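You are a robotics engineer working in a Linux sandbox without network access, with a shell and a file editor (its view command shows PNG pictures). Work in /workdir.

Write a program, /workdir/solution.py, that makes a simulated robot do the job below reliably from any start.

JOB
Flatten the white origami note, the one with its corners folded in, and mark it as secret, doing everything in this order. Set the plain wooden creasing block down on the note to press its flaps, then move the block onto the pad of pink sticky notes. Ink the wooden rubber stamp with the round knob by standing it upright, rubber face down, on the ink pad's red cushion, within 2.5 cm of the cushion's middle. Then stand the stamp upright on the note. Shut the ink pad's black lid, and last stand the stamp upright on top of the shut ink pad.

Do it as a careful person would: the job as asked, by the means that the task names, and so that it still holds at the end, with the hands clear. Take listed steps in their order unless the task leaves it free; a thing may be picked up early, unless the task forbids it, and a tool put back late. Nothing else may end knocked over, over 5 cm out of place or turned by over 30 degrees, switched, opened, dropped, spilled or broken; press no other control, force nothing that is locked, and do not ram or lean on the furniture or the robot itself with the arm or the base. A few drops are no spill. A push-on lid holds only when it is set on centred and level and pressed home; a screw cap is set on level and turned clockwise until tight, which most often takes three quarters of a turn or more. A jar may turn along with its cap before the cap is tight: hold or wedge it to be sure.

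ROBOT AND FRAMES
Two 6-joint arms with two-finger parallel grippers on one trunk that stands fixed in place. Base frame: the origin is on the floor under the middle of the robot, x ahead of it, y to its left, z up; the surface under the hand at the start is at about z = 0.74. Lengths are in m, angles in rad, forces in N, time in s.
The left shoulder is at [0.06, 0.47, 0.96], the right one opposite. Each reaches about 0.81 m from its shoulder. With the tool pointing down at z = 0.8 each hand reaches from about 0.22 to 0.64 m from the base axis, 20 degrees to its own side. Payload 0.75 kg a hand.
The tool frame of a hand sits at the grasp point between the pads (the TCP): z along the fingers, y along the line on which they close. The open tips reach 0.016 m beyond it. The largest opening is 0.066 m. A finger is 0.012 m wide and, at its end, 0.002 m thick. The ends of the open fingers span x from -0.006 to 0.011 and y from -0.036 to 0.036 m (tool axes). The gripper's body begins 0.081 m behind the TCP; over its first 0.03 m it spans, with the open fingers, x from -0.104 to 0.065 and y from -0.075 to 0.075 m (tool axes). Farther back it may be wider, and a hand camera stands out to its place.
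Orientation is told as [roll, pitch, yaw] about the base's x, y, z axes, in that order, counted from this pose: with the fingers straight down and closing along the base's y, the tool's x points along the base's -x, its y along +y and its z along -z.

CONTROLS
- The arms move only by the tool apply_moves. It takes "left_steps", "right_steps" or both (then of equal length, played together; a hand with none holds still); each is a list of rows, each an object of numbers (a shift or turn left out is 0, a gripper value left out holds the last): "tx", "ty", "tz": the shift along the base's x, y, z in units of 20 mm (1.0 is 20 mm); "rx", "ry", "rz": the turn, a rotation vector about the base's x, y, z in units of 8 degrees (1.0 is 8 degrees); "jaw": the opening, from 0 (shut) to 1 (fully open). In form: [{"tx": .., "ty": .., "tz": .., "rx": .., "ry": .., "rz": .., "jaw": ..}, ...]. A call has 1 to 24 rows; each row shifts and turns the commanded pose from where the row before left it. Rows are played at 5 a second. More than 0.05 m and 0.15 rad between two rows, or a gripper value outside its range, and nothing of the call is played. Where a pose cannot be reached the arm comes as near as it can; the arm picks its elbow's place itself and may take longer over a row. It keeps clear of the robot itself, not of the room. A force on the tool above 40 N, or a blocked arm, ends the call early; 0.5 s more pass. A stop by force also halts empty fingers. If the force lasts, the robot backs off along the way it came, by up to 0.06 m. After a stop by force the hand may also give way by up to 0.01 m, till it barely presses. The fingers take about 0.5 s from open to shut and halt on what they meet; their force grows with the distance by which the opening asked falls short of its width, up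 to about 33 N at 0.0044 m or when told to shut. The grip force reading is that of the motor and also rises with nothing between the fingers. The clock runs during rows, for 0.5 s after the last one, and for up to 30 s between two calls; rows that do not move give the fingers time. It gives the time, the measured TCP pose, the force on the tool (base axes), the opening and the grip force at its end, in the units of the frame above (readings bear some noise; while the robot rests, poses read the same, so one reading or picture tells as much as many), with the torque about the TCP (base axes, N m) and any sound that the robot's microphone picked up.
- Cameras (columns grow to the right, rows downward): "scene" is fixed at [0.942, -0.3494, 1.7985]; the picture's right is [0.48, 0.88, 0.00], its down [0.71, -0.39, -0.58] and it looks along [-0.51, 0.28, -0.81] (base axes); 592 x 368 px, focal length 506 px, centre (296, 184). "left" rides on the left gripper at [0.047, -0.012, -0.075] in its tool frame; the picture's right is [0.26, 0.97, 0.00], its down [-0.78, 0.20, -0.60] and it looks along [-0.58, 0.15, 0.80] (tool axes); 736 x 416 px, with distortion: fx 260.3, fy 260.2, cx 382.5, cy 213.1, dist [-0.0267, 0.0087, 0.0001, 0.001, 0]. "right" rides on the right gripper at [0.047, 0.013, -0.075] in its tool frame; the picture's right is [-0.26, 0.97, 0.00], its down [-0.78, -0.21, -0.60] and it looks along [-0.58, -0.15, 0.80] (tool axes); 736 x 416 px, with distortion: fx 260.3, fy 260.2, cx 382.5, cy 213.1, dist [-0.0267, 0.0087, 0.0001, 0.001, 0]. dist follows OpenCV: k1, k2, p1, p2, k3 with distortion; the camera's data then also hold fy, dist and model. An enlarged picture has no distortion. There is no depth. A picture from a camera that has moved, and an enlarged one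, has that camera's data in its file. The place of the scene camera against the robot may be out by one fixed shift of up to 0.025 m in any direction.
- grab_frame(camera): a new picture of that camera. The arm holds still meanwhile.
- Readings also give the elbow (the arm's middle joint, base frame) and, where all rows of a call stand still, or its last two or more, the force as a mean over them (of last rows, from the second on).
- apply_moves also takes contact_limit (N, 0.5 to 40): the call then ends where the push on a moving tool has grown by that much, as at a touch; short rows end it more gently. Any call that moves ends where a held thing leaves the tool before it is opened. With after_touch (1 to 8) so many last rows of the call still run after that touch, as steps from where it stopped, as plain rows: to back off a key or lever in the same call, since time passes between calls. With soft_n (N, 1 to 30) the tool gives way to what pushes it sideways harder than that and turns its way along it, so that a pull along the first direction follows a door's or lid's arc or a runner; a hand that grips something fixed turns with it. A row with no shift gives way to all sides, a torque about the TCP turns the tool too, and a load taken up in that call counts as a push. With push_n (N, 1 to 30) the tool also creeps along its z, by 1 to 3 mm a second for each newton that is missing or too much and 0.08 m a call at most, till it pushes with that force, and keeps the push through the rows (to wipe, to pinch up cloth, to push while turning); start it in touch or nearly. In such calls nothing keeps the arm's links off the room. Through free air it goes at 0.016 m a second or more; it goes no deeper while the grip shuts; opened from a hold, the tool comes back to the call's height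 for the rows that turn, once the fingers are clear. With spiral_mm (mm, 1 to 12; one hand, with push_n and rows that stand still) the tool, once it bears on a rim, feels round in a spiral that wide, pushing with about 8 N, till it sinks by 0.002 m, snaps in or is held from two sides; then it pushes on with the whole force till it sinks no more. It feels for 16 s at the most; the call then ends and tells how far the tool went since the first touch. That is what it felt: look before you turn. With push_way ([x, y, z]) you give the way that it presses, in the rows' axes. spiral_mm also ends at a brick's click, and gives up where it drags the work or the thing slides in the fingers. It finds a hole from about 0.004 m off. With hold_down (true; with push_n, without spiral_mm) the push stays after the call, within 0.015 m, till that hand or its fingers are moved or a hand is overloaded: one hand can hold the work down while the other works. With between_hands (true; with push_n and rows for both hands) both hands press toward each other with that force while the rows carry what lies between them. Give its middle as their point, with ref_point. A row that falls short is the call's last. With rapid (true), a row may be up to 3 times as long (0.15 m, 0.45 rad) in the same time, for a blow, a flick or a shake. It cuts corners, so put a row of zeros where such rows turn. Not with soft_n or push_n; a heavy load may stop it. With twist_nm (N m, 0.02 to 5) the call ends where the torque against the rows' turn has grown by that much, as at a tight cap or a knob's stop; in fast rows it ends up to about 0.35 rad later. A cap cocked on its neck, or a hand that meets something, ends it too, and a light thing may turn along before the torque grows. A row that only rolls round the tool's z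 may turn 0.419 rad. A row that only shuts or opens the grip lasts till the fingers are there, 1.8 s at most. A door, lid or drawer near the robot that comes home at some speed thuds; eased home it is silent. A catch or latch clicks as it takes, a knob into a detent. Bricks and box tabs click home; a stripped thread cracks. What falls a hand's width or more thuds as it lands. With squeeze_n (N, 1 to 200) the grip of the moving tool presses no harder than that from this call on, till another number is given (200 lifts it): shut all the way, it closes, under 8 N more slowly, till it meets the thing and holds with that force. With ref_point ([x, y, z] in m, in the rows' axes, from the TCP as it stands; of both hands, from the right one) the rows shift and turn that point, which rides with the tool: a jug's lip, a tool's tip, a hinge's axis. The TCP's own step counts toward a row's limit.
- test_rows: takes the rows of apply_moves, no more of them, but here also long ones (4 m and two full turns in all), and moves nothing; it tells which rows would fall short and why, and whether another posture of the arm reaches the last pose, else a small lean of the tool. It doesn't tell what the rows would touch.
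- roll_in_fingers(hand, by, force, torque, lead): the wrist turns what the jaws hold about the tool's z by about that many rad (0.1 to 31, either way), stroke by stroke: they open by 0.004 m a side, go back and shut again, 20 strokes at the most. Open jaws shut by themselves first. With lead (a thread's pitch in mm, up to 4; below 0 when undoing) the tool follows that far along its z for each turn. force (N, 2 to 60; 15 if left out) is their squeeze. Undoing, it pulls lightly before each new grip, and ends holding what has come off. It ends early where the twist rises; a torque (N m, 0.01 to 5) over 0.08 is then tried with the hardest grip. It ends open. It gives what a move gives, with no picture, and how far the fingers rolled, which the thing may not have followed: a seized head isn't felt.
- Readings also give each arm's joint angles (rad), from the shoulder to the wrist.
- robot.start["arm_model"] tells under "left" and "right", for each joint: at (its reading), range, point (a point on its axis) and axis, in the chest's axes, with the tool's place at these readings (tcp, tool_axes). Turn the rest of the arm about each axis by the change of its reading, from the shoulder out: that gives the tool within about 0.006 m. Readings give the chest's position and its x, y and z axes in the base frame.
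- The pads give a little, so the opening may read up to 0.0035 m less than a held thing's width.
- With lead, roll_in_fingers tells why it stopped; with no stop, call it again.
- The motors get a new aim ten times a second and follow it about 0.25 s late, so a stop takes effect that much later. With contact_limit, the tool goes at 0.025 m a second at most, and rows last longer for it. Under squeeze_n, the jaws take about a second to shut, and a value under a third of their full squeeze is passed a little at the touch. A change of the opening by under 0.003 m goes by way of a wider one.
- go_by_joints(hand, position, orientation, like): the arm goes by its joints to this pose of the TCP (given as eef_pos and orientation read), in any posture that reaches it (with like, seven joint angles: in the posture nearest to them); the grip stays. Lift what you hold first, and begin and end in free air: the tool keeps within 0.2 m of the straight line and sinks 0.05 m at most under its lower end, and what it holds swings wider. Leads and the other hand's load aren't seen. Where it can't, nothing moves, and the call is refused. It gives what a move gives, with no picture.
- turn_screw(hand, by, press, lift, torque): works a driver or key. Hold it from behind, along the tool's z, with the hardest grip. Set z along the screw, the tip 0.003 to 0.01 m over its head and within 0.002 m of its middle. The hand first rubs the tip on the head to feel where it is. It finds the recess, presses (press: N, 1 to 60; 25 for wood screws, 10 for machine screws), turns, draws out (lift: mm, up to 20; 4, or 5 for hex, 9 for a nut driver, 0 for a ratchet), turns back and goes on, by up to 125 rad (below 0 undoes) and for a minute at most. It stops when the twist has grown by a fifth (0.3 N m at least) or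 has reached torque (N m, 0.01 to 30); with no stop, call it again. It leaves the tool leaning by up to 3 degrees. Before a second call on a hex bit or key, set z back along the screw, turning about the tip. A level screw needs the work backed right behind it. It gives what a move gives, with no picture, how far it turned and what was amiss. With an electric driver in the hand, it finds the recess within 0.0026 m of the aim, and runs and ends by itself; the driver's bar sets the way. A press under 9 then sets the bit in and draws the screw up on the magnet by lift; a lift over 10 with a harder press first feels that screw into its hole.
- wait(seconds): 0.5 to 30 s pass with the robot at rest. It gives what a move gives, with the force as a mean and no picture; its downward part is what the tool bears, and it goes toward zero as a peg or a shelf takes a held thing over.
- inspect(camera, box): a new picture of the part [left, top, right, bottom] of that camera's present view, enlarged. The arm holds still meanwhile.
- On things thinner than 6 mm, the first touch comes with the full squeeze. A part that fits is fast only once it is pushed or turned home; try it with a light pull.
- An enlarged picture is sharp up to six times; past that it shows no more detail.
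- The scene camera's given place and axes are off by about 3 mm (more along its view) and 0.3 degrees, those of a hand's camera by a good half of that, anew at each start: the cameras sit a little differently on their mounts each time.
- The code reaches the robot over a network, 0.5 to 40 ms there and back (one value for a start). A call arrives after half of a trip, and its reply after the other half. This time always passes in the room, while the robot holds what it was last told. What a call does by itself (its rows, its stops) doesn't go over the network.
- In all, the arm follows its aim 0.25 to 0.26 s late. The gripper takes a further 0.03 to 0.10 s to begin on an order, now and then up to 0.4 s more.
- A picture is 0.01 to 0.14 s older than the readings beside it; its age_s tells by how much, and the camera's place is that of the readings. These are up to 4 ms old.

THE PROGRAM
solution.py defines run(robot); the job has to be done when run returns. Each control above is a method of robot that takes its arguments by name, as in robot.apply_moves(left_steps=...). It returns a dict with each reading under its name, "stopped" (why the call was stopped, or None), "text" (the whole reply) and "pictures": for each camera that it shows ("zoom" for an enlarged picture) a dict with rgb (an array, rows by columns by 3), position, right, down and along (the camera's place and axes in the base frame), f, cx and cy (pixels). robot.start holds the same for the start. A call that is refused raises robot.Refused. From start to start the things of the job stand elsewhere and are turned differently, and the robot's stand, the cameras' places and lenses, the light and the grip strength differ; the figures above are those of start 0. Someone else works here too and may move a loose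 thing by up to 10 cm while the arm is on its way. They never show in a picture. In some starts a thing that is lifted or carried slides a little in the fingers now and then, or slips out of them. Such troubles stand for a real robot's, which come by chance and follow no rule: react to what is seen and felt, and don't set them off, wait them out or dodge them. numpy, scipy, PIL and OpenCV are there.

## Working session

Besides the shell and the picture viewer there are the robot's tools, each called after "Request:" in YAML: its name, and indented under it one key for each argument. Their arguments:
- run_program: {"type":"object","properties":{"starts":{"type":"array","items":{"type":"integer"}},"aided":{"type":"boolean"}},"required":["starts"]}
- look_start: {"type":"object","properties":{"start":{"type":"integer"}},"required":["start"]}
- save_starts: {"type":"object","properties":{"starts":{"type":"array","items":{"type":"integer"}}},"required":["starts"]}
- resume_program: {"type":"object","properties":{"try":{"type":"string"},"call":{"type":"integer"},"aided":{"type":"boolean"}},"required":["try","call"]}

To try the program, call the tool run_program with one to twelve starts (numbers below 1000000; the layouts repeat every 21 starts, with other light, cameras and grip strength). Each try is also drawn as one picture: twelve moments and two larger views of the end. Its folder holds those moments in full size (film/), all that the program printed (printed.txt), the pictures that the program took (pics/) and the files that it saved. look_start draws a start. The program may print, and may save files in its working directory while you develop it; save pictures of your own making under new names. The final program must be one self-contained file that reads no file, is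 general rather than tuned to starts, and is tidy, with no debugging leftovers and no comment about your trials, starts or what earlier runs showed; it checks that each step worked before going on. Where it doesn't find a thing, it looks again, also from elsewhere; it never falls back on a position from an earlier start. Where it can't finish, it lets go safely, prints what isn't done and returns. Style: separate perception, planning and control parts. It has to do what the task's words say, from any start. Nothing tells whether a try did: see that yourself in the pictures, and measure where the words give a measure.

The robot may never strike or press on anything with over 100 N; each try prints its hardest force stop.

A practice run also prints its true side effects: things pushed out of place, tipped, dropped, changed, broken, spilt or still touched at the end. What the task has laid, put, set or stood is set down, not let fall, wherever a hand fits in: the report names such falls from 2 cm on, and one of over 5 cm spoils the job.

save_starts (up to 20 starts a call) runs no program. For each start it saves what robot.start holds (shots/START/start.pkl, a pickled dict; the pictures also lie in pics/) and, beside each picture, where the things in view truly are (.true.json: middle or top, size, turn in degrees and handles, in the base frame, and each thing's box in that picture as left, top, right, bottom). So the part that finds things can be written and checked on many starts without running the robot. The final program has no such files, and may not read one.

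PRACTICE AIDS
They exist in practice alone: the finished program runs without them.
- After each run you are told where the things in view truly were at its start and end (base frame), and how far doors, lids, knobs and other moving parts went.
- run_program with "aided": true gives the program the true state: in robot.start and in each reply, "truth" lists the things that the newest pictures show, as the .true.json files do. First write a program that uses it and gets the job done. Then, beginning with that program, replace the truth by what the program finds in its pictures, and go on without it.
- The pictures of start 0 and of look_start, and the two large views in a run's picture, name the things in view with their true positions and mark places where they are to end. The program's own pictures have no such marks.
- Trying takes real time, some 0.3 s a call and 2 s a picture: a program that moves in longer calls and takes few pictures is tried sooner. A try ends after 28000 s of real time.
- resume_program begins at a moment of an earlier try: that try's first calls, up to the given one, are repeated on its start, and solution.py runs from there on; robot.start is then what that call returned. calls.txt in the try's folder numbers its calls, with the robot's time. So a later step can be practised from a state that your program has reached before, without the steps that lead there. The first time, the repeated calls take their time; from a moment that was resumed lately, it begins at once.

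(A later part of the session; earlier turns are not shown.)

View /workdir/dev/v/m1.png

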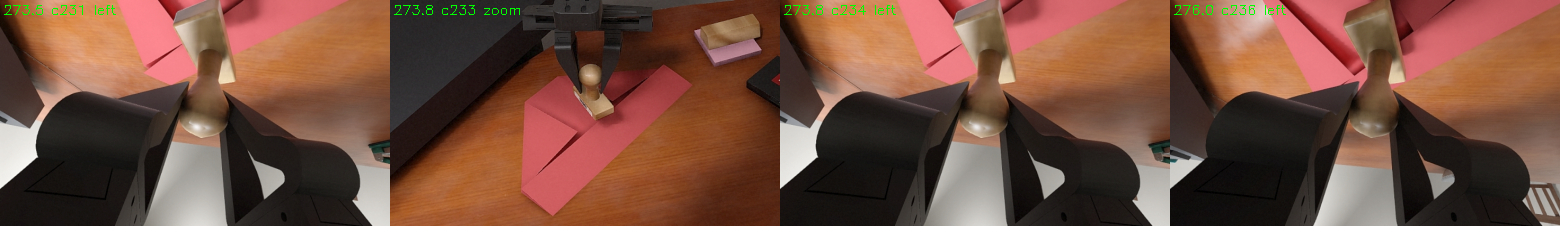

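```bash
cd /workdir; ls; wc -l src/*; cat build.sh; cat src/e_job.py
```

```text
build.sh
dev
pics
runs
shots
solution.py
src
start0
  342 src/a_geometry.py
  734 src/b_perception.py
  355 src/c_planning.py
  172 src/d_control.py
  356 src/e_job.py
 1959 total
#!/bin/sh
cd /workdir
if [ "$1" = final ]; then cat src/*.py > solution.py; else cat src/*.py dev/hook.py $1 > solution.py; fi
python3 -c "import ast;ast.parse(open('solution.py').read())" && wc -l solution.py


# ======================================================================================
# The job
# ======================================================================================

ATTEMPTS = 8
HELD_OPENING = {STAMP: (0.018, 0.034), BLOCK: (0.017, 0.039)}
SQUEEZE = {STAMP: 200, BLOCK: 12}  # N; the block tapers, so a hard grip would force it out of the fingers
PAPER_GAP = {BLOCK: 0.002, STAMP: -0.002}  # at which things are let go: the note slides from under a hand that presses
DAB_DEPTHS = np.arange(0.007, 0.023, 0.003)  # the soft arm's aims below the paper; pressed hard, it clings to the stamp
MOST_DRIFT = 0.025, 14 * DEG  # no more dabs once they have shifted or turned the note that far
PLACING_TOLERANCE = {NOTE: 0.045, STICKY: 0.022, PAD: 0.019}


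@dataclass
class Load:
    """A thing in a hand, with the tool's pose in its frame and the pose that it was taken from."""
    arm: Arm
    name: str
    grasp: np.ndarray
    origin: np.ndarray


class Job:
    def __init__(self, robot):
        self.world, self.rig = World(), Rig(robot)
        self.arms = self.rig.arms
        self.eyes, self.planner = Eyes(self.rig, self.world), Planner(self.world, self.arms)
        eye = self.rig.shoot("scene").view.eye
        self.parking = {side: self.planner.parking(side, eye) for side in self.arms}
        self.load, self.note_home, self.plans_tried = None, None, []
        self.block_in_doubt = False

    def steps(self):
        return [("find the things on the desk", self.survey),
                ("set the block on the note", partial(self.put, BLOCK, NOTE)),
                ("move the block on to the sticky notes", partial(self.put, BLOCK, STICKY)),
                ("ink the stamp", partial(self.put, STAMP, PAD)),
                ("stand the stamp on the note", self.mark_note),
                ("shut the ink pad", self.shut_lid),
                ("stand the stamp on the shut ink pad", partial(self.put, STAMP, PAD, inked=True)),
                ("check that all has stayed in place", self.check_result)]

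    def persist(self, step):
        """Carry out a step, starting it afresh after each setback."""
        self.plans_tried = []
        for _ in range(ATTEMPTS):
            try:
                self.free_hands()
                return step()
            except Setback as setback:
                print(f"Trying again, as {setback}.")
        raise Impossible("too many attempts went wrong")

    # Steps

    def survey(self):
        """Find the things, and from them the errors of the arms' joints and of the scene camera."""
        self.park()
        self.world.poses.clear()
        scene = self.rig.shoot("scene")
        proofs = [proof for name in THINGS if (proof := self.eyes.seek(scene, name, upright=True))]
        if len(proofs) < 2:
            raise Setback("the scene camera shows too few of the things")
        middle = np.mean([pose[:3, 3] for pose in self.world.poses.values()], axis=0)
        shots = [self.rig.shoot(side) for side in self.tour(middle)]
        agreement = self.rig.calibration.fit([scene] + proofs + shots, self.world)
        if min(agreement.values()) < 0.55:
            raise Setback("the cameras do not agree on where the things are")
        self.park()
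        self.eyes.cross_check([scene] + shots + [self.rig.shoot(side) for side in self.arms])
        for name in THINGS:
            if name not in self.world.poses:
                self.find(name)

    def put(self, name, target, inked=False):
        """Set a thing down on a target and let go. An inked stamp is left on the desk on its way only if it must be."""
        for _ in range(6):
            if self.plans_tried:
                self.park()
            for thing in self.eyes.review():
                if thing in (name, target):
                    self.find(thing)
            if name == BLOCK and (self.block_in_doubt or overturned(name, self.world.poses[name])):
                self.examine_block()
            plan = self.planner.transfer(name, target, inked, self.eyes.bare_desk, self.plans_tried[1:])
            self.plans_tried.append(plan)
            arm = self.arms[plan.side]
            self.pick(arm, name, plan.grasp)
            was_overturned = overturned(name, self.load.origin)
            self.set_down(self.bring(target, plan.stopover))
            self.rig.call("wait", seconds=1)
            self.find(name, arm)
            if plan.stopover is None and (was_overturned or not overturned(name, self.world.poses[name])):
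                self.find(target, arm)
                if self.rests_on(name, target):
                    return
        raise Setback(f"the {name} does not rest on the {target}")

    def mark_note(self):
        self.put(STAMP, NOTE, inked=True)
        if self.worth_dabbing():
            self.put(STAMP, PAD)
            self.put(STAMP, NOTE, inked=True)
        if self.world.note_colour != "inked":
            print("Not done: the stamp stands on the note, but no ink shows on the paper.")

    def worth_dabbing(self):
        return self.world.note_colour != "inked" and not differ(self.world.settled(NOTE), self.note_home, *MOST_DRIFT)

    def shut_lid(self):
        self.eyes.review()
        self.eyes.read_lid()
        side = self.push_lid() if self.world.lid_angle > 0 else None
        if not self.eyes.read_lid(side):
            self.park()
            if not self.eyes.read_lid():
                self.find(PAD)
        if self.world.lid_angle > 0:
            raise Setback("the lid is still open")

    def push_lid(self):
        """Push the lid over from behind till it bears the fingers; gives the side of the arm that did it."""
        side, stroke = self.planner.lid_stroke()
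        arm, expected = self.arms[side], self.world.poses[PAD]
        self.travel(arm, at_height(stroke[0], TRAVEL_HEIGHT))
        self.find(PAD, arm)
        if differ(self.world.poses[PAD], expected, 0.012, 8 * DEG):
            raise Setback(f"the {PAD} has moved")
        stroke = self.world.poses[PAD] @ inv(expected) @ stroke
        arm.set_opening(0.002, rows=2)
        arm.reach(at_height(stroke[0], TRAVEL_HEIGHT), tolerance=0.004)
        arm.reach(stroke[0], STEADY, tolerance=0.004)
        arm.follow(arm.chain.solve(stroke[1:-1]), GENTLE)
        arm.lower_till_borne(stroke[-1])
        self.world.lid_angle = 0.0
        self.free_hands()
        return side

    def check_result(self):
        self.park()
        for name, target in ((BLOCK, STICKY), (STAMP, PAD)):
            self.find(name)
            if name == BLOCK and lean(self.world.poses[BLOCK]) > 25 * DEG:
                self.examine_block()
            self.find(target)
            if not self.rests_on(name, target):
                self.put(name, target, inked=name == STAMP)
        if lean(self.world.poses[BLOCK]) > 25 * DEG:
            print("Not done: the block has tipped over and could not be set upright again.")

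    def rests_on(self, name, target):
        pose = self.world.poses[name]
        centred = gap(pose, self.world.poses[target]) < PLACING_TOLERANCE[target]
        return centred and (name == BLOCK or lean(pose) < 10 * DEG)

    # Looking

    def tour(self, point):
        """Take the hands' cameras to several places from which they see a point; yields the side at each."""
        for side, arm in self.arms.items():
            for tool in self.planner.lookouts(side, point):
                self.travel(arm, tool)
                yield side

    def find(self, name, arm=None):
        """Locate a thing; if need be with the arms out of the way, or else with them over the desk."""
        if self.eyes.locate(name, arm and arm.side):
            return
        self.park()
        last_place = self.world.poses[name][:3, 3] if name in self.world.poses else work_grid(0.1, DESK_Z).mean((0, 1))
        if not self.eyes.locate(name) and not any(self.eyes.locate(name, side) for side in self.tour(last_place)):
            raise Impossible(f"no camera shows the {name}")

    def examine_block(self):
        """See from all sides how the block lies, as in a single view one face may pass for another."""
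        views = [self.eyes.close_up(side, BLOCK) for side in self.tour(self.world.poses[BLOCK][:3, 3])]
        self.park()
        self.block_in_doubt = not self.eyes.read_block_side(views + [self.eyes.close_up("scene", BLOCK)])

    # Moving and handling

    def travel(self, arm, tool):
        self.park(but=arm)
        route = self.planner.route(arm.side, tool, self.load and self.load.name)
        arm.follow(route, STEADY if self.load else BRISK)

    def park(self, but=None):
        for side, arm in self.arms.items():
            if arm is not but and differ(arm.tool, self.parking[side], 0.05, 20 * DEG):
                arm.follow(self.planner.route(side, self.parking[side]), BRISK)

    def pick(self, arm, name, grasp):
        """Come down on a thing, looking at it on the way, grip it and lift it."""
        expected, hold = self.world.poses[name], squared(name, grasp)
        self.travel(arm, at_height(expected @ grasp @ shift(0, 0, -0.03), TRAVEL_HEIGHT))
        for rise in (0.035, 0):
            self.find(name, arm)
            if differ(self.world.poses[name], expected, 0.025, 25 * DEG):
                raise Setback(f"the {name} has moved")
            tool = self.world.poses[name] @ grasp
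            if gap(arm.tool, tool) > 0.05:
                self.travel(arm, at_height(tool, TRAVEL_HEIGHT))
            if not rise:
                arm.set_opening(clear_opening(name, expected) if np.allclose(hold, grasp) else FULL_OPENING, rows=1)
                arm.reach(shift(0, 0, max(arm.tool[Z, 3] - tool[Z, 3], 0.03)) @ tool, tolerance=0.006)
            arm.reach(shift(0, 0, rise) @ tool, STEADY if rise else GENTLE, tolerance=0.005)
        self.eyes.confirm(self.eyes.view(arm.side), name, NEAR_HAND)
        origin = self.world.poses[name]
        if differ(origin @ grasp, tool, 0.015, 25 * DEG):
            raise Setback(f"the {name} has moved")
        arm.reach(origin @ grasp)
        arm.set_opening(min(HELD_OPENING[name][1], arm.opening - 0.008), rows=3)
        self.load = Load(arm, name, hold, origin @ grasp @ inv(hold))
        arm.grip_rising(SQUEEZE[name])
        lifted = hover_over(name, origin, grasp)
        arm.move(at_height(lifted, KNOB_HEIGHT + CARRY_HEIGHT) if name == STAMP else lifted)
        self.inspect_load()
        if name == STAMP and self.world.support(origin[:3, 3])[0] == NOTE and self.eyes.glimpse(NOTE, arm.side) < -0.25:
            self.peel_off()

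    def peel_off(self):
        """Free the stamp from the note that clings to it: the other hand holds the paper down while it rises."""
        arm = self.load.arm
        helper = next(other for other in self.arms.values() if other is not arm)
        arm.reach(shift(0, 0, 0.012) @ self.load.origin @ self.load.grasp, tolerance=0.005)
        self.inspect_load()
        tool = self.planner.hold_down(helper.side, arm)
        if tool is not None:
            helper.set_opening(0.002, rows=2)
            helper.follow(self.planner.route(helper.side, shift(0, 0, 0.04) @ tool), STEADY)
            helper.lower_till_borne(tool)
            helper.move(shift(0, 0, -0.005) @ helper.tool)
        arm.move(shift(0, 0, PEEL_HEIGHT) @ arm.tool, STEADY)
        helper.move(at_height(helper.tool, TRAVEL_HEIGHT), STEADY)
        self.inspect_load()

    def check_grip(self):
        narrowest, widest = HELD_OPENING[self.load.name]
        if not narrowest < self.load.arm.opening < widest:
            raise Setback(f"the {self.load.name} is not held properly")

    def inspect_load(self):
        load = self.load
        self.check_grip()
        load.grasp = self.eyes.in_hand(load.arm.side, load.name, load.arm.tool, load.grasp)
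        self.world.poses[load.name] = load.arm.tool @ inv(load.grasp)

    def bring(self, target, stopover):
        """Carry the load till it hangs over its goal, whatever has shifted meanwhile; gives that goal."""
        load, side = self.load, self.load.arm.side
        for _ in range(5):
            if stopover is None:
                goals = goals_on(self.world, load.name, target)
            else:
                goals = stopover[None], np.zeros(1)
            goal = self.planner.goal(side, load.name, load.grasp, goals)
            if goal is None:
                raise Setback(f"this grip does not reach the {target}")
            aim, expected = hover_over(load.name, goal, load.grasp), self.world.poses[target]
            self.travel(load.arm, aim)
            self.inspect_load()
            if stopover is None:
                if not self.eyes.locate(target, side) and self.eyes.glimpse(target, side) < -0.25:
                    raise Setback(f"the {target} cannot be seen")
                goal = self.world.poses[target] @ inv(expected) @ goal
            if not differ(hover_over(load.name, goal, load.grasp), aim, 0.01, 8 * DEG):
                return goal
        raise Setback(f"the {load.name} does not come to rest over the {target}")

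    def set_down(self, goal):
        load = self.load
        load.arm.reach(hover_over(load.name, goal, load.grasp), tolerance=0.005)
        if load.name == STAMP and self.world.support(goal[:3, 3])[0] == NOTE:
            goal = self.imprint(goal)
        self.release(goal)
        self.free_hands()

    def imprint(self, goal):
        """Dab the stamp on the note, a little deeper each time, till the ink shows; gives the pose to leave it in.

        Each dab is slanted so as to draw the note back to where it lay.
        """
        load = self.load
        if self.note_home is None:
            self.note_home = self.world.settled(NOTE)
        for depth in DAB_DEPTHS:
            if not self.worth_dabbing():
                break
            before, tool = self.world.settled(NOTE), goal @ load.grasp
            load.arm.reach(shift(0, 0, 0.012) @ tool, tolerance=0.004)
            load.origin, back = goal, (self.note_home - before)[:2, 3]
            load.arm.dab(shift(*back / 2, -depth) @ tool, shift(*back, 0.02) @ tool)
            self.inspect_load()
            self.eyes.locate(NOTE, load.arm.side)
            after = self.world.settled(NOTE)
            if gap(after, before) > 0.04:
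                raise Setback(f"the {NOTE} has moved")
            goal = after @ inv(before) @ goal
        return goal

    def release(self, pose):
        """Lower the load to a resting pose and let go of it."""
        load, opening = self.load, clear_opening(self.load.name, pose)
        if self.world.support(pose[:3, 3])[0] == NOTE:
            load.arm.let_go_at(shift(0, 0, PAPER_GAP[load.name]) @ pose @ load.grasp, opening)
        else:
            load.arm.lower_till_borne(pose @ load.grasp)
            load.arm.set_opening(opening)
        self.world.poses[load.name], self.load = pose, None

    def below_hand(self):
        """The pose in which the load comes to rest straight below the hand."""
        self.world.poses[self.load.name] = self.load.arm.tool @ inv(self.load.grasp)
        return self.world.settled(self.load.name)

    def put_back(self):
        """Return the load to where it was taken from; if that has failed before, set it down where it is."""
        load = self.load
        pose, load.origin = self.below_hand() if load.origin is None else load.origin, None
        if gap(load.arm.tool, pose @ load.grasp) > 0.02:
            self.travel(load.arm, hover_over(load.name, pose, load.grasp))
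        self.release(pose)

    def free_hands(self):
        """Put back what is still held, open the hands and raise them clear of the things."""
        if self.load and self.load.arm.holds_something():
            self.put_back()
        for arm in self.arms.values():
            if arm.tool[Z, 3] < DESK_Z + TRAVEL_HEIGHT - 0.02:
                arm.follow(arm.chain.solve(np.linspace(arm.tool, at_height(arm.tool, TRAVEL_HEIGHT), 4)), STEADY)
        lost = self.load
        if lost:
            self.world.poses[lost.name], self.load = self.below_hand(), None
        for arm in self.arms.values():
            if arm.opening < FULL_OPENING - 0.004:
                arm.set_opening(FULL_OPENING, rows=2)
        if lost:
            self.block_in_doubt |= lost.name == BLOCK
            self.find(lost.name, lost.arm)


def run(robot):
    job = Job(robot)
    remaining = job.steps()
    try:
        while remaining:
            job.persist(remaining[0][1])
            remaining.pop(0)
    except Impossible as reason:
        print(f"Stopped, as {reason}. Not done: {'; '.join(title for title, _ in remaining)}.")
    try:
        job.persist(job.park)
    except Impossible:
        print("Not done: move the hands clear.")
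```

```bash
cd /workdir; cat src/d_control.py
```

```text
# ======================================================================================
# Control
# ======================================================================================

ROW_UNITS = np.repeat([0.02, 8 * DEG], 3)
LONGEST_SHIFT, LONGEST_TURN, MOST_ROWS = 0.045, 0.14, 24
BRISK, STEADY, GENTLE = 0.035, 0.02, 0.008  # metres a row
STILL = {"tz": 0.0}


class Arm:
    """Moves one arm to true poses, making up for the sag and the friction of its soft joints."""
    # Each joint trails its command: by a sag, and by its friction in the way it last turned. Both grow with load.
    SAG_PER_LEVER = np.array([0, -46, -24, 0, 0, 0]) / 1000
    FRICTION, FRICTION_PER_LEVER = np.array([[2.3, 8, 5.5, 2, 2.3, 2.8], [0, 21, 0, 0, 0, 0]]) / 1000

    def __init__(self, rig, side):
        self.rig, self.side, self.chain = rig, side, rig.calibration.chains[side]
        self.slack = np.zeros(6)  # where each joint's command stands within its friction band, from -1 to 1

    @property
    def offsets(self):
        return self.rig.calibration.offsets[self.side]

    @property
    def reading(self):
        return self.chain.posture(self.rig.readings[f"{self.side}_joint angles"])

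    @property
    def posture(self):
        return self.reading + self.offsets

    @property
    def tool(self):
        return self.chain.tool(self.posture)

    @property
    def opening(self):
        return max(self.rig.readings[f"{self.side}_opening"], 0.0)

    def holds_something(self):
        """Whether the jaws stay apart when they are given the time to shut."""
        self.rig.call("wait", seconds=1)
        return self.opening > 0.008

    def follow(self, postures, pace):
        self._play(self._rows_through(postures, pace))

    def move(self, tool, pace=GENTLE):
        self.follow(self.chain.solve(tool), pace)

    def reach(self, tool, pace=GENTLE, tolerance=0.003):
        """Go straight to a pose nearby and correct what is left over."""
        for _ in range(4):
            if not differ(self.tool, tool, tolerance, 1.5 * DEG):
                break
            self.move(tool, pace)
            if norm(self.tool[:3, 3] - tool[:3, 3]) > 0.014:
                raise Setback(f"the {self.side} hand falls short of where it should go")

    def lower_till_borne(self, tool, step=0.003):
        """Come down on a pose in small steps till the hand no longer follows, then take the pressure off."""
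        self.reach(shift(0, 0, 3 * step) @ tool)
        self.move(shift(0, 0, -2 * step) @ self.tool, step / 2)
        surplus = 0.0
        for _ in range(10):
            height = self.tool[Z, 3]
            self.move(shift(0, 0, -step) @ self.tool)
            sunk = height - self.tool[Z, 3]
            surplus = surplus + step - sunk if sunk < 0.75 * step else 0.0
            if sunk < 0.5 * step and surplus > (0.004 if height < tool[Z, 3] + step else 0.007):
                return self._play(self._rows(np.eye(4), shift(0, 0, surplus)))
        raise Setback(f"nothing bears the {self.side} hand")

    def dab(self, tool, back):
        """Dip toward a pose for a moment and rise to another, also where the robot ends the call in the dip."""
        dip = self.chain.solve(tool)
        legs = self._rows_through(dip, STEADY), self._rows_through(self.chain.solve(back), STEADY, start=dip)
        down, up = [{key: sum(row[key] for row in rows) for key in rows[0]} for rows in legs]
        self._play([down, STILL, up], rapid=True)
        if self.tool[Z, 3] < back[Z, 3] - 0.012:
            self._play([up], rapid=True)

    def set_opening(self, opening, rows=5):
        self._play(self._jaw_rows(opening, rows) + [STILL])

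    def grip_rising(self, squeeze):
        """Shut the jaws while the hand begins to rise, so that they do not wedge the thing downward."""
        rows = self._rows_through(self.chain.solve(shift(0, 0, 0.006) @ self.tool), 0.0025)
        self._play([{**row, "jaw": 0.0} for row in rows], squeeze_n=squeeze)

    def let_go_at(self, tool, opening):
        """Come down on a pose and open the jaws on arriving, so that the hand never bears on what lies there."""
        self.reach(shift(0, 0, 0.01) @ tool)
        self._play(self._rows_through(self.chain.solve(tool), GENTLE) + self._jaw_rows(opening, 4))

    def _rows_through(self, postures, pace, start=None):
        """Rows that lead through postures, starting and ending softly."""
        path = np.unwrap(np.vstack([self.posture if start is None else start, postures]), axis=0) - self.offsets
        tools = self.chain.tool(path)
        efforts = [max(norm(b[:3, 3] - a[:3, 3]) / pace, max(norm(turn_between(a, b)), abs(swing).max()) / (4 * pace))
                   for a, b, swing in zip(tools, tools[1:], np.diff(path, axis=0))]
        progress = np.append(0, np.cumsum(efforts))
        count = int(np.ceil(progress[-1])) + 1
        speeds = np.minimum(np.minimum(np.arange(count), np.arange(count)[::-1]) + 1, 2)
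        marks = np.append(0, np.cumsum(speeds)) / speeds.sum() * progress[-1]
        path = np.column_stack([np.interp(marks, progress, joint) for joint in path.T])
        slacks, turning = [self.slack], np.ptp(path, axis=0) > 0.0015
        for swing in np.diff(path, axis=0):
            slacks.append(np.clip(slacks[-1] + turning * swing / 0.0007, -1, 1))
        self.slack = slacks[-1]
        commands = self._commands(path, np.array(slacks))
        return [row for a, b in zip(commands, commands[1:]) for row in self._rows(a, b)]

    def _commands(self, readings, slacks):
        """The tool poses to command so that the joints come to these readings."""
        _, fore, tool = self.chain.links(readings)
        outward = turn(Z, readings[:, 0])[:, :3, X]
        elbow = ((fore[:, :3, 3] - self.chain.shoulder) * outward).sum(1)
        hand = ((self.chain.wrist(tool) + 0.4 * self.chain.hand * tool[:, :3, Z]) * outward).sum(1)
        levers = np.zeros_like(readings)
        levers[:, 1], levers[:, 2] = hand + 0.3 * elbow, hand - elbow
        friction = self.FRICTION + self.FRICTION_PER_LEVER * levers
        return self.chain.tool(readings + self.SAG_PER_LEVER * levers + friction * slacks)

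    @staticmethod
    def _rows(start, end):
        move = np.append(end[:3, 3] - start[:3, 3], turn_between(start, end))
        count = int(max(norm(move[:3]) / LONGEST_SHIFT, norm(move[3:]) / LONGEST_TURN)) + 1
        return [dict(zip(("tx", "ty", "tz", "rx", "ry", "rz"), map(float, move / count / ROW_UNITS)))] * count

    def _jaw_rows(self, opening, count):
        widths = np.linspace(self.opening, opening, count + 1)[1:]
        return [{"jaw": float(min(width / FULL_OPENING, 1))} for width in widths]

    def _play(self, rows, **options):
        for start in range(0, len(rows), MOST_ROWS):
            reply = self.rig.call("apply_moves", **{f"{self.side}_steps": rows[start:start + MOST_ROWS]}, **options)
            if reply["stopped"]:
                self.slack = -np.sign(self.SAG_PER_LEVER)  # a stop drops the command's lead, so the arm sags
                raise Setback(f"a move was {reply['stopped'].partition(';')[0]}")


class Rig:
    """The robot: its latest readings, its arms and its cameras."""

    def __init__(self, robot):
        self.robot, self.readings = robot, dict(robot.start)
        chest = np.array(robot.start["chest position"])
        chains = {side: Chain(robot.start["arm_model"][side], chest) for side in ("left", "right")}
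        self.calibration = Calibration(chains)
        self.arms = {side: Arm(self, side) for side in chains}

    def call(self, control, **arguments):
        try:
            reply = getattr(self.robot, control)(**arguments)
        except self.robot.Refused as refusal:
            raise Setback(f"{control} was refused: {refusal}") from refusal
        self.readings.update(reply)
        return reply

    def shoot(self, camera, part=None):
        """A new picture from a camera, or an enlarged one of a part of its view."""
        if part is None:
            picture = self.call("grab_frame", camera=camera)["pictures"][camera]
        else:
            picture = self.call("inspect", camera=camera, box=[int(edge) for edge in part])["pictures"]["zoom"]
        view = View.from_picture(picture, [])
        return Shot(camera, view, view.pose, {side: arm.reading for side, arm in self.arms.items()},
                    {side: arm.opening for side, arm in self.arms.items()})
```

```bash
cd /workdir; cat src/c_planning.py
```

```text
# ======================================================================================
# Planning
# ======================================================================================

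BARRED = 100.0  # cost of what cannot be done
STOPOVER, STAIN = 4.0, 36.0  # costs of leaving a thing on the desk on its way, and of the stamp's ink touching the desk
AMPLE = 0.04  # clearance beyond which nothing is gained
CARRY_HEIGHT = 0.04  # of a carried thing's underside over the desk
TRAVEL_HEIGHT = 0.12  # of an empty hand's grasp point over the desk
PEEL_HEIGHT = 0.09  # by which the stamp rises to come off paper that clings to it
TIP_GAP = 0.007  # between the fingertips and the surface under a grasped block
HEADINGS = np.arange(0, 360, 15)


@lru_cache(maxsize=None)
def hand_points(opening_mm):
    return np.vstack([solid.skin(0.012) for solid in fingers(opening_mm)]
                     + [solid.skin(0.022) for solid in HAND_BODY + [HAND_CAMERA]])


@lru_cache(maxsize=None)
def thing_points(name):
    return np.vstack([solid.skin(0.012) for solid in solids_of(SHAPES[name], np.eye(4))])


def clearance(points, solids):
    """For each row of points, the least distance to any of the solids."""
    least = np.full(points.shape[:-1], AMPLE)
    lowest, highest = points.min((0, 1)), points.max((0, 1))
    for solid in solids:
        low, high = solid.corners.min(0) - AMPLE, solid.corners.max(0) + AMPLE
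        if (low < highest).all() and (high > lowest).all():
            near = ((points > low) & (points < high)).all(-1)
            least[near] = np.minimum(least[near], solid.distance(points[near]))
    return least.min(-1)


def crowding(room):
    return 8 * ramp(room, 0.03, 0.002) ** 3 + BARRED * ramp(room, 0.002, 0)


def strain(arm, tools):
    """Cost of holding each tool pose; it grows toward full stretch, the joints' ends and a straight wrist."""
    postures = arm.chain.solve(tools) - arm.offsets
    stretch = norm(arm.chain.wrist(tools), axis=-1) / (arm.chain.upper + arm.chain.fore)
    room = np.minimum(postures - arm.chain.limits[:, 0], arm.chain.limits[:, 1] - postures).min(-1)
    forearm_roll, bend, wrist_roll = np.moveaxis(abs(postures[..., 3:]), -1, 0)
    return (2 * ramp(stretch, 0.88, 0.97) ** 2 + 30 * ramp(stretch, 0.94, 0.99) ** 2
            + 3 * ramp(room, 0.2, 0.02) ** 2 + 4 * ramp(bend, 0.6, 0.2) ** 2
            + 0.2 * forearm_roll ** 2 + 0.06 * wrist_roll ** 2
            + BARRED * ((stretch > 0.99) | (room < 0.02) | (bend < 0.2) | (forearm_roll > 2.3)))


def attitudes(headings, tilts, leans=(0,)):
    """Tool orientations by heading, tilt about the closing line and lean of that line (in degrees), with these."""
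    heading, tilt, sideways = (grid.ravel() * DEG for grid in np.meshgrid(headings, tilts, leans))
    return turn(Z, heading) @ turn(X, sideways) @ turn(Y, -tilt) @ TOOL_DOWN, heading, tilt, sideways


def underside(name, pose):
    return carry(pose, thing_points(name))[:, Z].min()


def clear_opening(name, pose):
    """The opening with which the fingers come down on a thing and leave it."""
    return 0.038 if on_its_side(name, pose) else {BLOCK: 0.05, STAMP: 0.056}[name]


def grip_base(pose):
    """The frame, in the block's own, on which the fingers come down: along two parallel faces if it is on its side."""
    if on_its_side(BLOCK, pose):
        return shift(0, 0.0035, 0.012) @ turn(X, -np.sign(pose[Z, Y]) * np.pi / 2) @ shift(0, 0, -TIP_GAP)
    return inv(nearest_rest(BLOCK, pose)) if overturned(BLOCK, pose) else np.eye(4)


def grasps_of(name, pose):
    """Tool poses in a thing's frame by which it can be taken, and their costs."""
    if name == STAMP:
        lying = lean(pose) > 45 * DEG
        turns, _, tilt, sideways = attitudes(HEADINGS, range(-90, 91, 10) if lying else range(0, 61, 10), (-12, 0, 12))
        grasps = shift(0, 0, KNOB_HEIGHT) @ turns @ shift(-0.003, 0, -0.005 if lying else 0.002)
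        return grasps, tilt ** 2 + 10 * sideways ** 2
    if on_its_side(name, pose):
        offsets = (-0.024, 0, 0.024)
        turns, heading, tilt, sideways = attitudes((0, 180), range(-40, 41, 20))
    else:
        offsets = (-0.029, -0.016, 0, 0.016, 0.029)
        turns, heading, tilt, sideways = attitudes((-30, 0, 30, 150, 180, 210), range(-40, 41, 10), (-10, 0, 10))
    turns = turns @ shift(0, 0, -TIP_REACH / 2)
    tips = np.vstack([finger.corners for finger in fingers(round(clear_opening(name, pose) * 1000))])
    turns[:, Z, 3] += TIP_GAP - 0.017 * abs(sideways) - spread_over(turns, tips)[..., Z].min(1)
    costs = 1.5 * tilt ** 2 + 14 * abs(sideways) + 24 * abs(np.sin(heading))
    return (np.vstack([grip_base(pose) @ shift(along, 0, 0) @ turns for along in offsets]),
            np.concatenate([costs + 80 * abs(along) for along in offsets]))


def squared(name, grasps):
    """Grasps as they are once the jaws are shut: these turn a block that they meet askew."""
    pads = grasps @ shift(0, 0, TIP_REACH / 2)
    skew = np.arcsin(pads[..., X, Y]) * np.sign(pads[..., Y, Y]) if name == BLOCK else 0
    pads[..., :3] = turn(Z, skew) @ pads[..., :3]
    return pads @ shift(0, 0, -TIP_REACH / 2)


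def goals_at(rest, places, place_costs, misfit=0.0):
    """A way of resting, taken to each place and heading; `misfit` is the cost of lying across a place's x."""
    poses = np.array(places)[:, None] @ turn(Z, HEADINGS * DEG) @ rest
    costs = np.array(place_costs)[:, None] + misfit * np.sin(HEADINGS * DEG) ** 2
    return poses.reshape(-1, 4, 4), costs.ravel()


def goals_on(world, name, target):
    """Poses in which a thing may be left on a target, and their costs."""
    if target == NOTE and name == BLOCK:
        spots, misfit = [(0, 0.004, 0)], 16.0  # where the tips of the flaps meet
    elif target == NOTE:
        spots, misfit = [(0, -0.012, 0), (0, -0.002, 0.7), (0, -0.022, 1.5)], 0.0
    elif target == PAD and world.lid_angle > 0:
        spots, misfit = [(0, -0.004, 0), (-0.013, -0.004, 2), (0.013, -0.004, 2), (0, -0.011, 1.5)], 1.0
    else:
        spots, misfit = [(0, 0, 0), (-0.012, 0, 2), (0.012, 0, 2), (0, -0.01, 2), (0, 0.01, 2)], 0.3 * (target == PAD)
    base = world.poses[target]
    top = world.support(base[:3, 3])[1] - base[Z, 3]
    rest = nearest_rest(name, world.poses[name]) if overturned(name, world.poses[name]) else np.eye(4)
    poses, costs = goals_at(rest, [base @ shift(x, y, top) for x, y, _ in spots], np.array(spots)[:, 2], misfit)
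    return poses, costs + (snag_risk(inv(base) @ poses) if (name, target) == (STAMP, NOTE) else 0)


def ways_to_leave(name, pose, inked):
    """How a thing may be left on the desk, and at what cost. An overturned block comes upright by way of its end."""
    if overturned(name, pose):
        return [(rest, 0) for rest in resting_poses(name, True) if not overturned(name, rest)]
    upright = [(np.eye(4), STOPOVER + STAIN * inked)]
    return upright + [(nearest_rest(name, pose), STOPOVER)] if lean(pose) > 45 * DEG else upright


def snag_risk(poses):
    """Cost of the stamp's poses on the note: a flap that its foot barely covers may spring up over it."""
    foot = spread_over(poses, thing_points(STAMP))
    overlaps = [np.minimum(side * foot[..., X] - FLAP_TIP, foot[..., Y]).max(1) for side in (-1, 1)]
    return 3 * ramp(np.abs(overlaps), 0.018, 0.004).sum(0)


def hover_over(name, pose, grasp):
    """The tool's pose while it holds a thing at carrying height over a resting pose."""
    return shift(0, 0, max(0.025, DESK_Z + CARRY_HEIGHT - underside(name, pose))) @ pose @ grasp


def at_height(tool, height):
    """A tool pose raised, if need be, to a height over the desk."""
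    return shift(0, 0, max(0, DESK_Z + height - tool[Z, 3])) @ tool


@dataclass
class Transfer:
    """One pick and place. `stopover` is where the thing is left if one grasp cannot take it to the target."""
    side: str
    grasp: np.ndarray
    cost: float
    stopover: np.ndarray = None


class Planner:
    """Chooses arms, grasps, goals and routes. Of an arm it reads chain, offsets, posture, tool and opening."""

    def __init__(self, world, arms):
        self.world, self.arms = world, arms

    def hold_costs(self, side, name, poses, grasps):
        """Cost of coming down on a thing and holding it, for each of its poses (all on one level) and each grasp."""
        tools = (poses[:, None] @ grasps).reshape(-1, 4, 4)
        keys = (tools.reshape(-1, 16) @ np.sqrt(np.arange(2, 18))).round(7)
        _, first, back = np.unique(keys, return_index=True, return_inverse=True)
        tools, floor = tools[first], underside(name, poses[0])
        solids = [solid for solid in self.world.solids(without=(name, NOTE))
                  if solid.corners[:, Z].max() > floor + 0.003]
        hand = hand_points(round(clear_opening(name, poses[0]) * 1000))
        costs = strain(self.arms[side], tools)
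        in_reach = np.flatnonzero(costs < BARRED)
        for start in range(0, len(in_reach), 300):
            chosen = in_reach[start:start + 300]
            points = spread_over(tools[chosen], hand)
            room = np.minimum(clearance(points, solids), clearance(points + [0, 0, 0.035], solids))
            room = np.minimum(room, points[:, hand[:, Z] < -0.05, Z].min(1) - DESK_Z)
            costs[chosen] += crowding(room) + BARRED * (points[..., Z].min(1) < floor - 0.002)
        return costs[back].reshape(len(poses), len(grasps))

    def leave_costs(self, side, name, goals, grasps):
        """Cost of leaving a thing at each goal from each grasp."""
        poses, costs = goals
        lifted = spread_over(poses, thing_points(name)) + [0, 0, 0.025]
        costs = costs + crowding(clearance(lifted, self.world.solids(without=(name, NOTE))))
        return self.hold_costs(side, name, poses, grasps) + costs[:, None]

    def stopovers(self, name, inked, bare_desk, count=10):
        """Goals on free parts of the desk that both arms reach well."""
        spots = work_grid(0.02, DESK_Z).reshape(-1, 3)
        room = np.min([solid.distance(spots + [0, 0, height]) for solid in self.world.solids(without=(name,))
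                       for height in (0, 0.07)], axis=0)
        farthest = np.max([norm((spots - arm.chain.shoulder)[:, :2], axis=1) for arm in self.arms.values()], axis=0)
        costs = (4 * ramp(room, 0.09, 0.05) ** 2 + BARRED * (room < 0.05) + 3 * (1 - bare_desk(spots))
                 + 2 * norm(spots - self.world.poses[name][:3, 3], axis=1))
        ranks, chosen = costs + 3 * ramp(farthest, 0.55, 0.75), []
        for _ in range(count):
            chosen.append(ranks.argmin())
            ranks[norm(spots - spots[chosen[-1]], axis=1) < 0.05] = np.inf
        places = [shift(*spot) for spot in spots[chosen]]
        goals = [goals_at(rest, places, costs[chosen] + cost)
                 for rest, cost in ways_to_leave(name, self.world.poses[name], inked)]
        return tuple(np.concatenate(part) for part in zip(*goals))

    def transfer(self, name, target, inked, bare_desk, failed):
        """The next pick and place that brings a thing to a target, if possible unlike those that have failed."""
        pose = self.world.poses[name]
        grasps, grasp_costs = grasps_of(name, pose)
        holds, goals = squared(name, grasps), goals_on(self.world, name, target)
        take = {side: self.hold_costs(side, name, pose[None], grasps)[0] + grasp_costs for side in self.arms}
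        for plan in failed:
            take[plan.side] += 2 * ramp(abs(grasps - plan.grasp).max((1, 2)), 0.6, 0)
        leave = {side: self.leave_costs(side, name, goals, holds).min(0) for side in self.arms}
        plans = [Transfer(side, grasps[costs.argmin()], costs.min() + overturned(name, pose) * 0.7 * BARRED)
                 for side in self.arms for costs in [take[side] + leave[side]]]
        if min(plan.cost for plan in plans) > 2 + min(cost for _, cost in ways_to_leave(name, pose, inked)):
            stops, stop_costs = self.stopovers(name, inked, bare_desk)
            at_stop = {side: self.leave_costs(side, name, (stops, stop_costs), holds) for side in self.arms}
            if overturned(name, pose):
                regrasps, regrasp_costs = grasps_of(name, stops[0])
                onward = [self.hold_costs(side, name, stops, regrasps) + regrasp_costs for side in self.arms]
            else:
                onward = [at_stop[side] - stop_costs[:, None] + grasp_costs + leave[side] for side in self.arms]
            for side in self.arms:
                costs = take[side] + at_stop[side] + np.min(onward, axis=(0, 2))[:, None]
                stop, grasp = np.unravel_index(costs.argmin(), costs.shape)
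                plans.append(Transfer(side, grasps[grasp], costs.min(), stops[stop]))
        best = min(plans, key=lambda plan: plan.cost)
        if best.cost >= BARRED:
            raise Setback(f"no hand can take the {name} to the {target}")
        return best

    def goal(self, side, name, grasp, goals):
        """The best of the goals for a thing that is already held; None if none is within reach."""
        costs = self.leave_costs(side, name, goals, grasp[None])[:, 0]
        costs += [1.5 * norm(turn_between(self.world.poses[name], pose)) ** 0.5 for pose in goals[0]]
        return goals[0][costs.argmin()] if costs.min() < BARRED else None

    def route(self, side, end, load=None):
        """Postures that take a hand, and the thing named by `load`, to a pose: up, across or around, and down."""
        arm, start = self.arms[side], self.arms[side].tool
        solids = self.world.solids(without=(load, NOTE))
        for other in self.arms.values():
            solids += other.chain.solids(other.posture, other.opening) if other is not arm else []
        points = hand_points(round(arm.opening * 1000))
        if load:
            points = np.vstack([points, carry(inv(start) @ self.world.poses[load], thing_points(load))])
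        lowest = min(start[Z, 3], end[Z, 3]) - DESK_Z
        if load:
            lowest = max(lowest, start[Z, 3] - underside(load, self.world.poses[load]) + CARRY_HEIGHT - 0.005)
        elif gap(start, end) > 0.04:
            lowest = max(lowest, TRAVEL_HEIGHT)
        detours = [np.zeros(3)] + [radius * turn(Z, angle)[:3, X] for radius in (0.06, 0.12)
                                   for angle in np.arange(8) * np.pi / 4]
        options = sorted((((30 if load else 6) * rise + 8 * norm(detour), rise, detour)
                          for rise in (0, 0.02, 0.04, 0.07, 0.11, 0.16, 0.21) for detour in detours),
                         key=lambda option: option[0])
        best_cost, best = np.inf, None
        for cost, rise, detour in options:
            if cost >= best_cost - 0.3:
                break
            tools = self._path(arm, start, end, lowest + rise, detour)
            swept, postures, strains = spread_over(tools, points), arm.chain.solve(tools), strain(arm, tools)
            risks = crowding(np.minimum(clearance(swept, solids), swept[..., Z].min(1) - DESK_Z) - 0.006)
            leeway = ramp(np.minimum(*(norm(swept - ends, axis=2).max(1) for ends in swept[[0, -1]])), 0.06, 0.03)
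            cost += (np.max(risks - leeway * risks[[0, -1]].max()).clip(0) + strains.max() - strains[[0, -1]].max()
                     + BARRED * (abs(np.diff(postures, axis=0)).max() > 0.8))
            if cost < best_cost:
                best_cost, best = cost, postures
        if best_cost >= BARRED:
            raise Setback(f"the {side} hand has no clear way")
        return best

    @staticmethod
    def _path(arm, start, end, height, detour):
        """Tool poses along a path; across, the tool turns as it does when the joints turn evenly."""
        up, over = at_height(start, height), at_height(end, height)
        share = np.linspace(0, 1, 21)[:, None]
        across = arm.chain.tool(np.linspace(arm.chain.solve(up), arm.chain.solve(over), len(share)))
        across[:, :3, 3] = (1 - share) * up[:3, 3] + share * over[:3, 3] + np.sin(np.pi * share) * detour
        return np.vstack([np.linspace(start, up, 5)[:-1], across, np.linspace(over, end, 5)[1:]])

    def lid_stroke(self):
        """The arm, and the poses of its shut fingers, that push the lid from behind along its arc till it is shut."""
        pad, opened = self.world.poses[PAD], self.world.lid_angle
        lid, others = [LID.moved(pad @ lid_pose(opened))], self.world.solids(without=(PAD, NOTE))
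        outward = (pad @ lid_pose(opened))[:3, Z]
        turns, _, tilts, _ = attitudes(HEADINGS, range(0, 51, 10))
        best = BARRED, None, None
        for (side, arm), along, run_up in product(self.arms.items(), (0, -0.03, 0.03), (0.022, 0.035, 0.05, 0.065)):
            arc = (pad @ lid_pose(np.linspace(opened, 0, 9)) @ shift(along, -0.022, LID_TOP))[:, :3, 3]
            tips = np.vstack([arc[0] + run_up * outward, arc])
            for attitude, tilt in zip(turns, tilts):
                tools = np.tile(attitude, (len(tips), 1, 1))
                tools[:, :3, 3] = tips - TIP_REACH * attitude[:3, Z] + [0, 0, 0.006 * np.sin(tilt)]
                hooking = max(attitude[:3, Z] @ pad[:3, Y], 0)
                cost = (strain(arm, tools).max() + tilt ** 2 + 6 * hooking ** 2 + 40 * abs(along) + 10 * run_up
                        + 0.5 * (attitude[:3, Y] @ pad[:3, Y]) ** 2)
                if cost < best[0]:
                    points = spread_over(tools, hand_points(0))
                    cost += (crowding(clearance(points, others).min()) + crowding(2 * clearance(points[:1], lid)[0])
                             + BARRED * (points[..., Z].min() < DESK_Z + 0.005))
                    best = min(best, (cost, side, tools), key=lambda option: option[0])
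        if best[1] is None:
            raise Setback("no hand can get behind the lid")
        return best[1:]

    def hold_down(self, side, other):
        """The pose in which a hand's shut fingers hold the note down, clear of the other arm as that rises."""
        turns, _, tilts, leans = attitudes(HEADINGS[::2], (-20, 0, 20, 40), (-35, 0, 35))
        tips = [self.world.settled(NOTE) @ shift(x, -0.025, 0.003) for x in (-0.115, -0.085, 0.085, 0.115)]
        tools = (np.array(tips)[:, None] @ turns @ shift(0, 0, -TIP_REACH)).reshape(-1, 4, 4)
        rising = [solid.moved(shift(0, 0, rise)) for solid in other.chain.solids(other.posture, other.opening)
                  for rise in np.linspace(0, PEEL_HEIGHT, 3)]
        room = clearance(spread_over(tools, hand_points(0)), self.world.solids(without=(NOTE,)) + rising)
        costs = strain(self.arms[side], tools) + 2 * crowding(room - 0.01) + np.tile(tilts ** 2 + leans ** 2, len(tips))
        return tools[costs.argmin()] if costs.min() < BARRED else None

    def above_shoulder_line(self, side, heading, distance, height, facing=None, tilt=0.0):
        """A tool pose at a heading and distance from an arm's shoulder, its camera facing outward or a point."""
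        x, y, _ = self.arms[side].chain.shoulder
        place = shift(x, y, DESK_Z + height) @ turn(Z, heading) @ shift(distance, 0, 0)
        if facing is not None:
            ahead, left, _ = carry(inv(place), facing)
            place = place @ turn(Z, np.clip(np.arctan2(left, ahead), -2, 2))
        return place @ turn(Y, -tilt) @ TOOL_DOWN

    def parking(self, side, eye):
        """A pose on the arm's own side in which it hides least of the desk from the scene camera."""
        arm, spots = self.arms[side], work_grid(0.03, DESK_Z).reshape(-1, 3)
        weights = np.exp(-(norm(spots - spots.mean(0), axis=1) / 0.3) ** 2)

        def hidden(tool):
            solids = arm.chain.solids(arm.chain.solve(tool), FULL_OPENING)
            return weights @ np.any([solid.grown(0.02).hides(eye, spots) for solid in solids], axis=0)

        outward = np.sign(arm.chain.shoulder[Y])
        tools = [self.above_shoulder_line(side, outward * angle * DEG, 0.29, 0.26) for angle in (-10, 5, 20, 35)]
        return tools[np.argmin([hidden(tool) + 1.5 * rank for rank, tool in enumerate(tools)])]

    def lookouts(self, side, point):
        """Poses, above everything on the desk, from which a hand's camera sees a point from different sides."""
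        x, y, _ = point - self.arms[side].chain.shoulder
        heading, inward = np.arctan2(y, x), -np.sign(self.arms[side].chain.shoulder[Y])
        return [self.above_shoulder_line(side, heading + inward * aside * DEG, distance, 0.23, point, tilt * DEG)
                for aside, distance, tilt in ((-25, 0.5, 0), (20, 0.46, -10), (0, 0.36, 0))]
```

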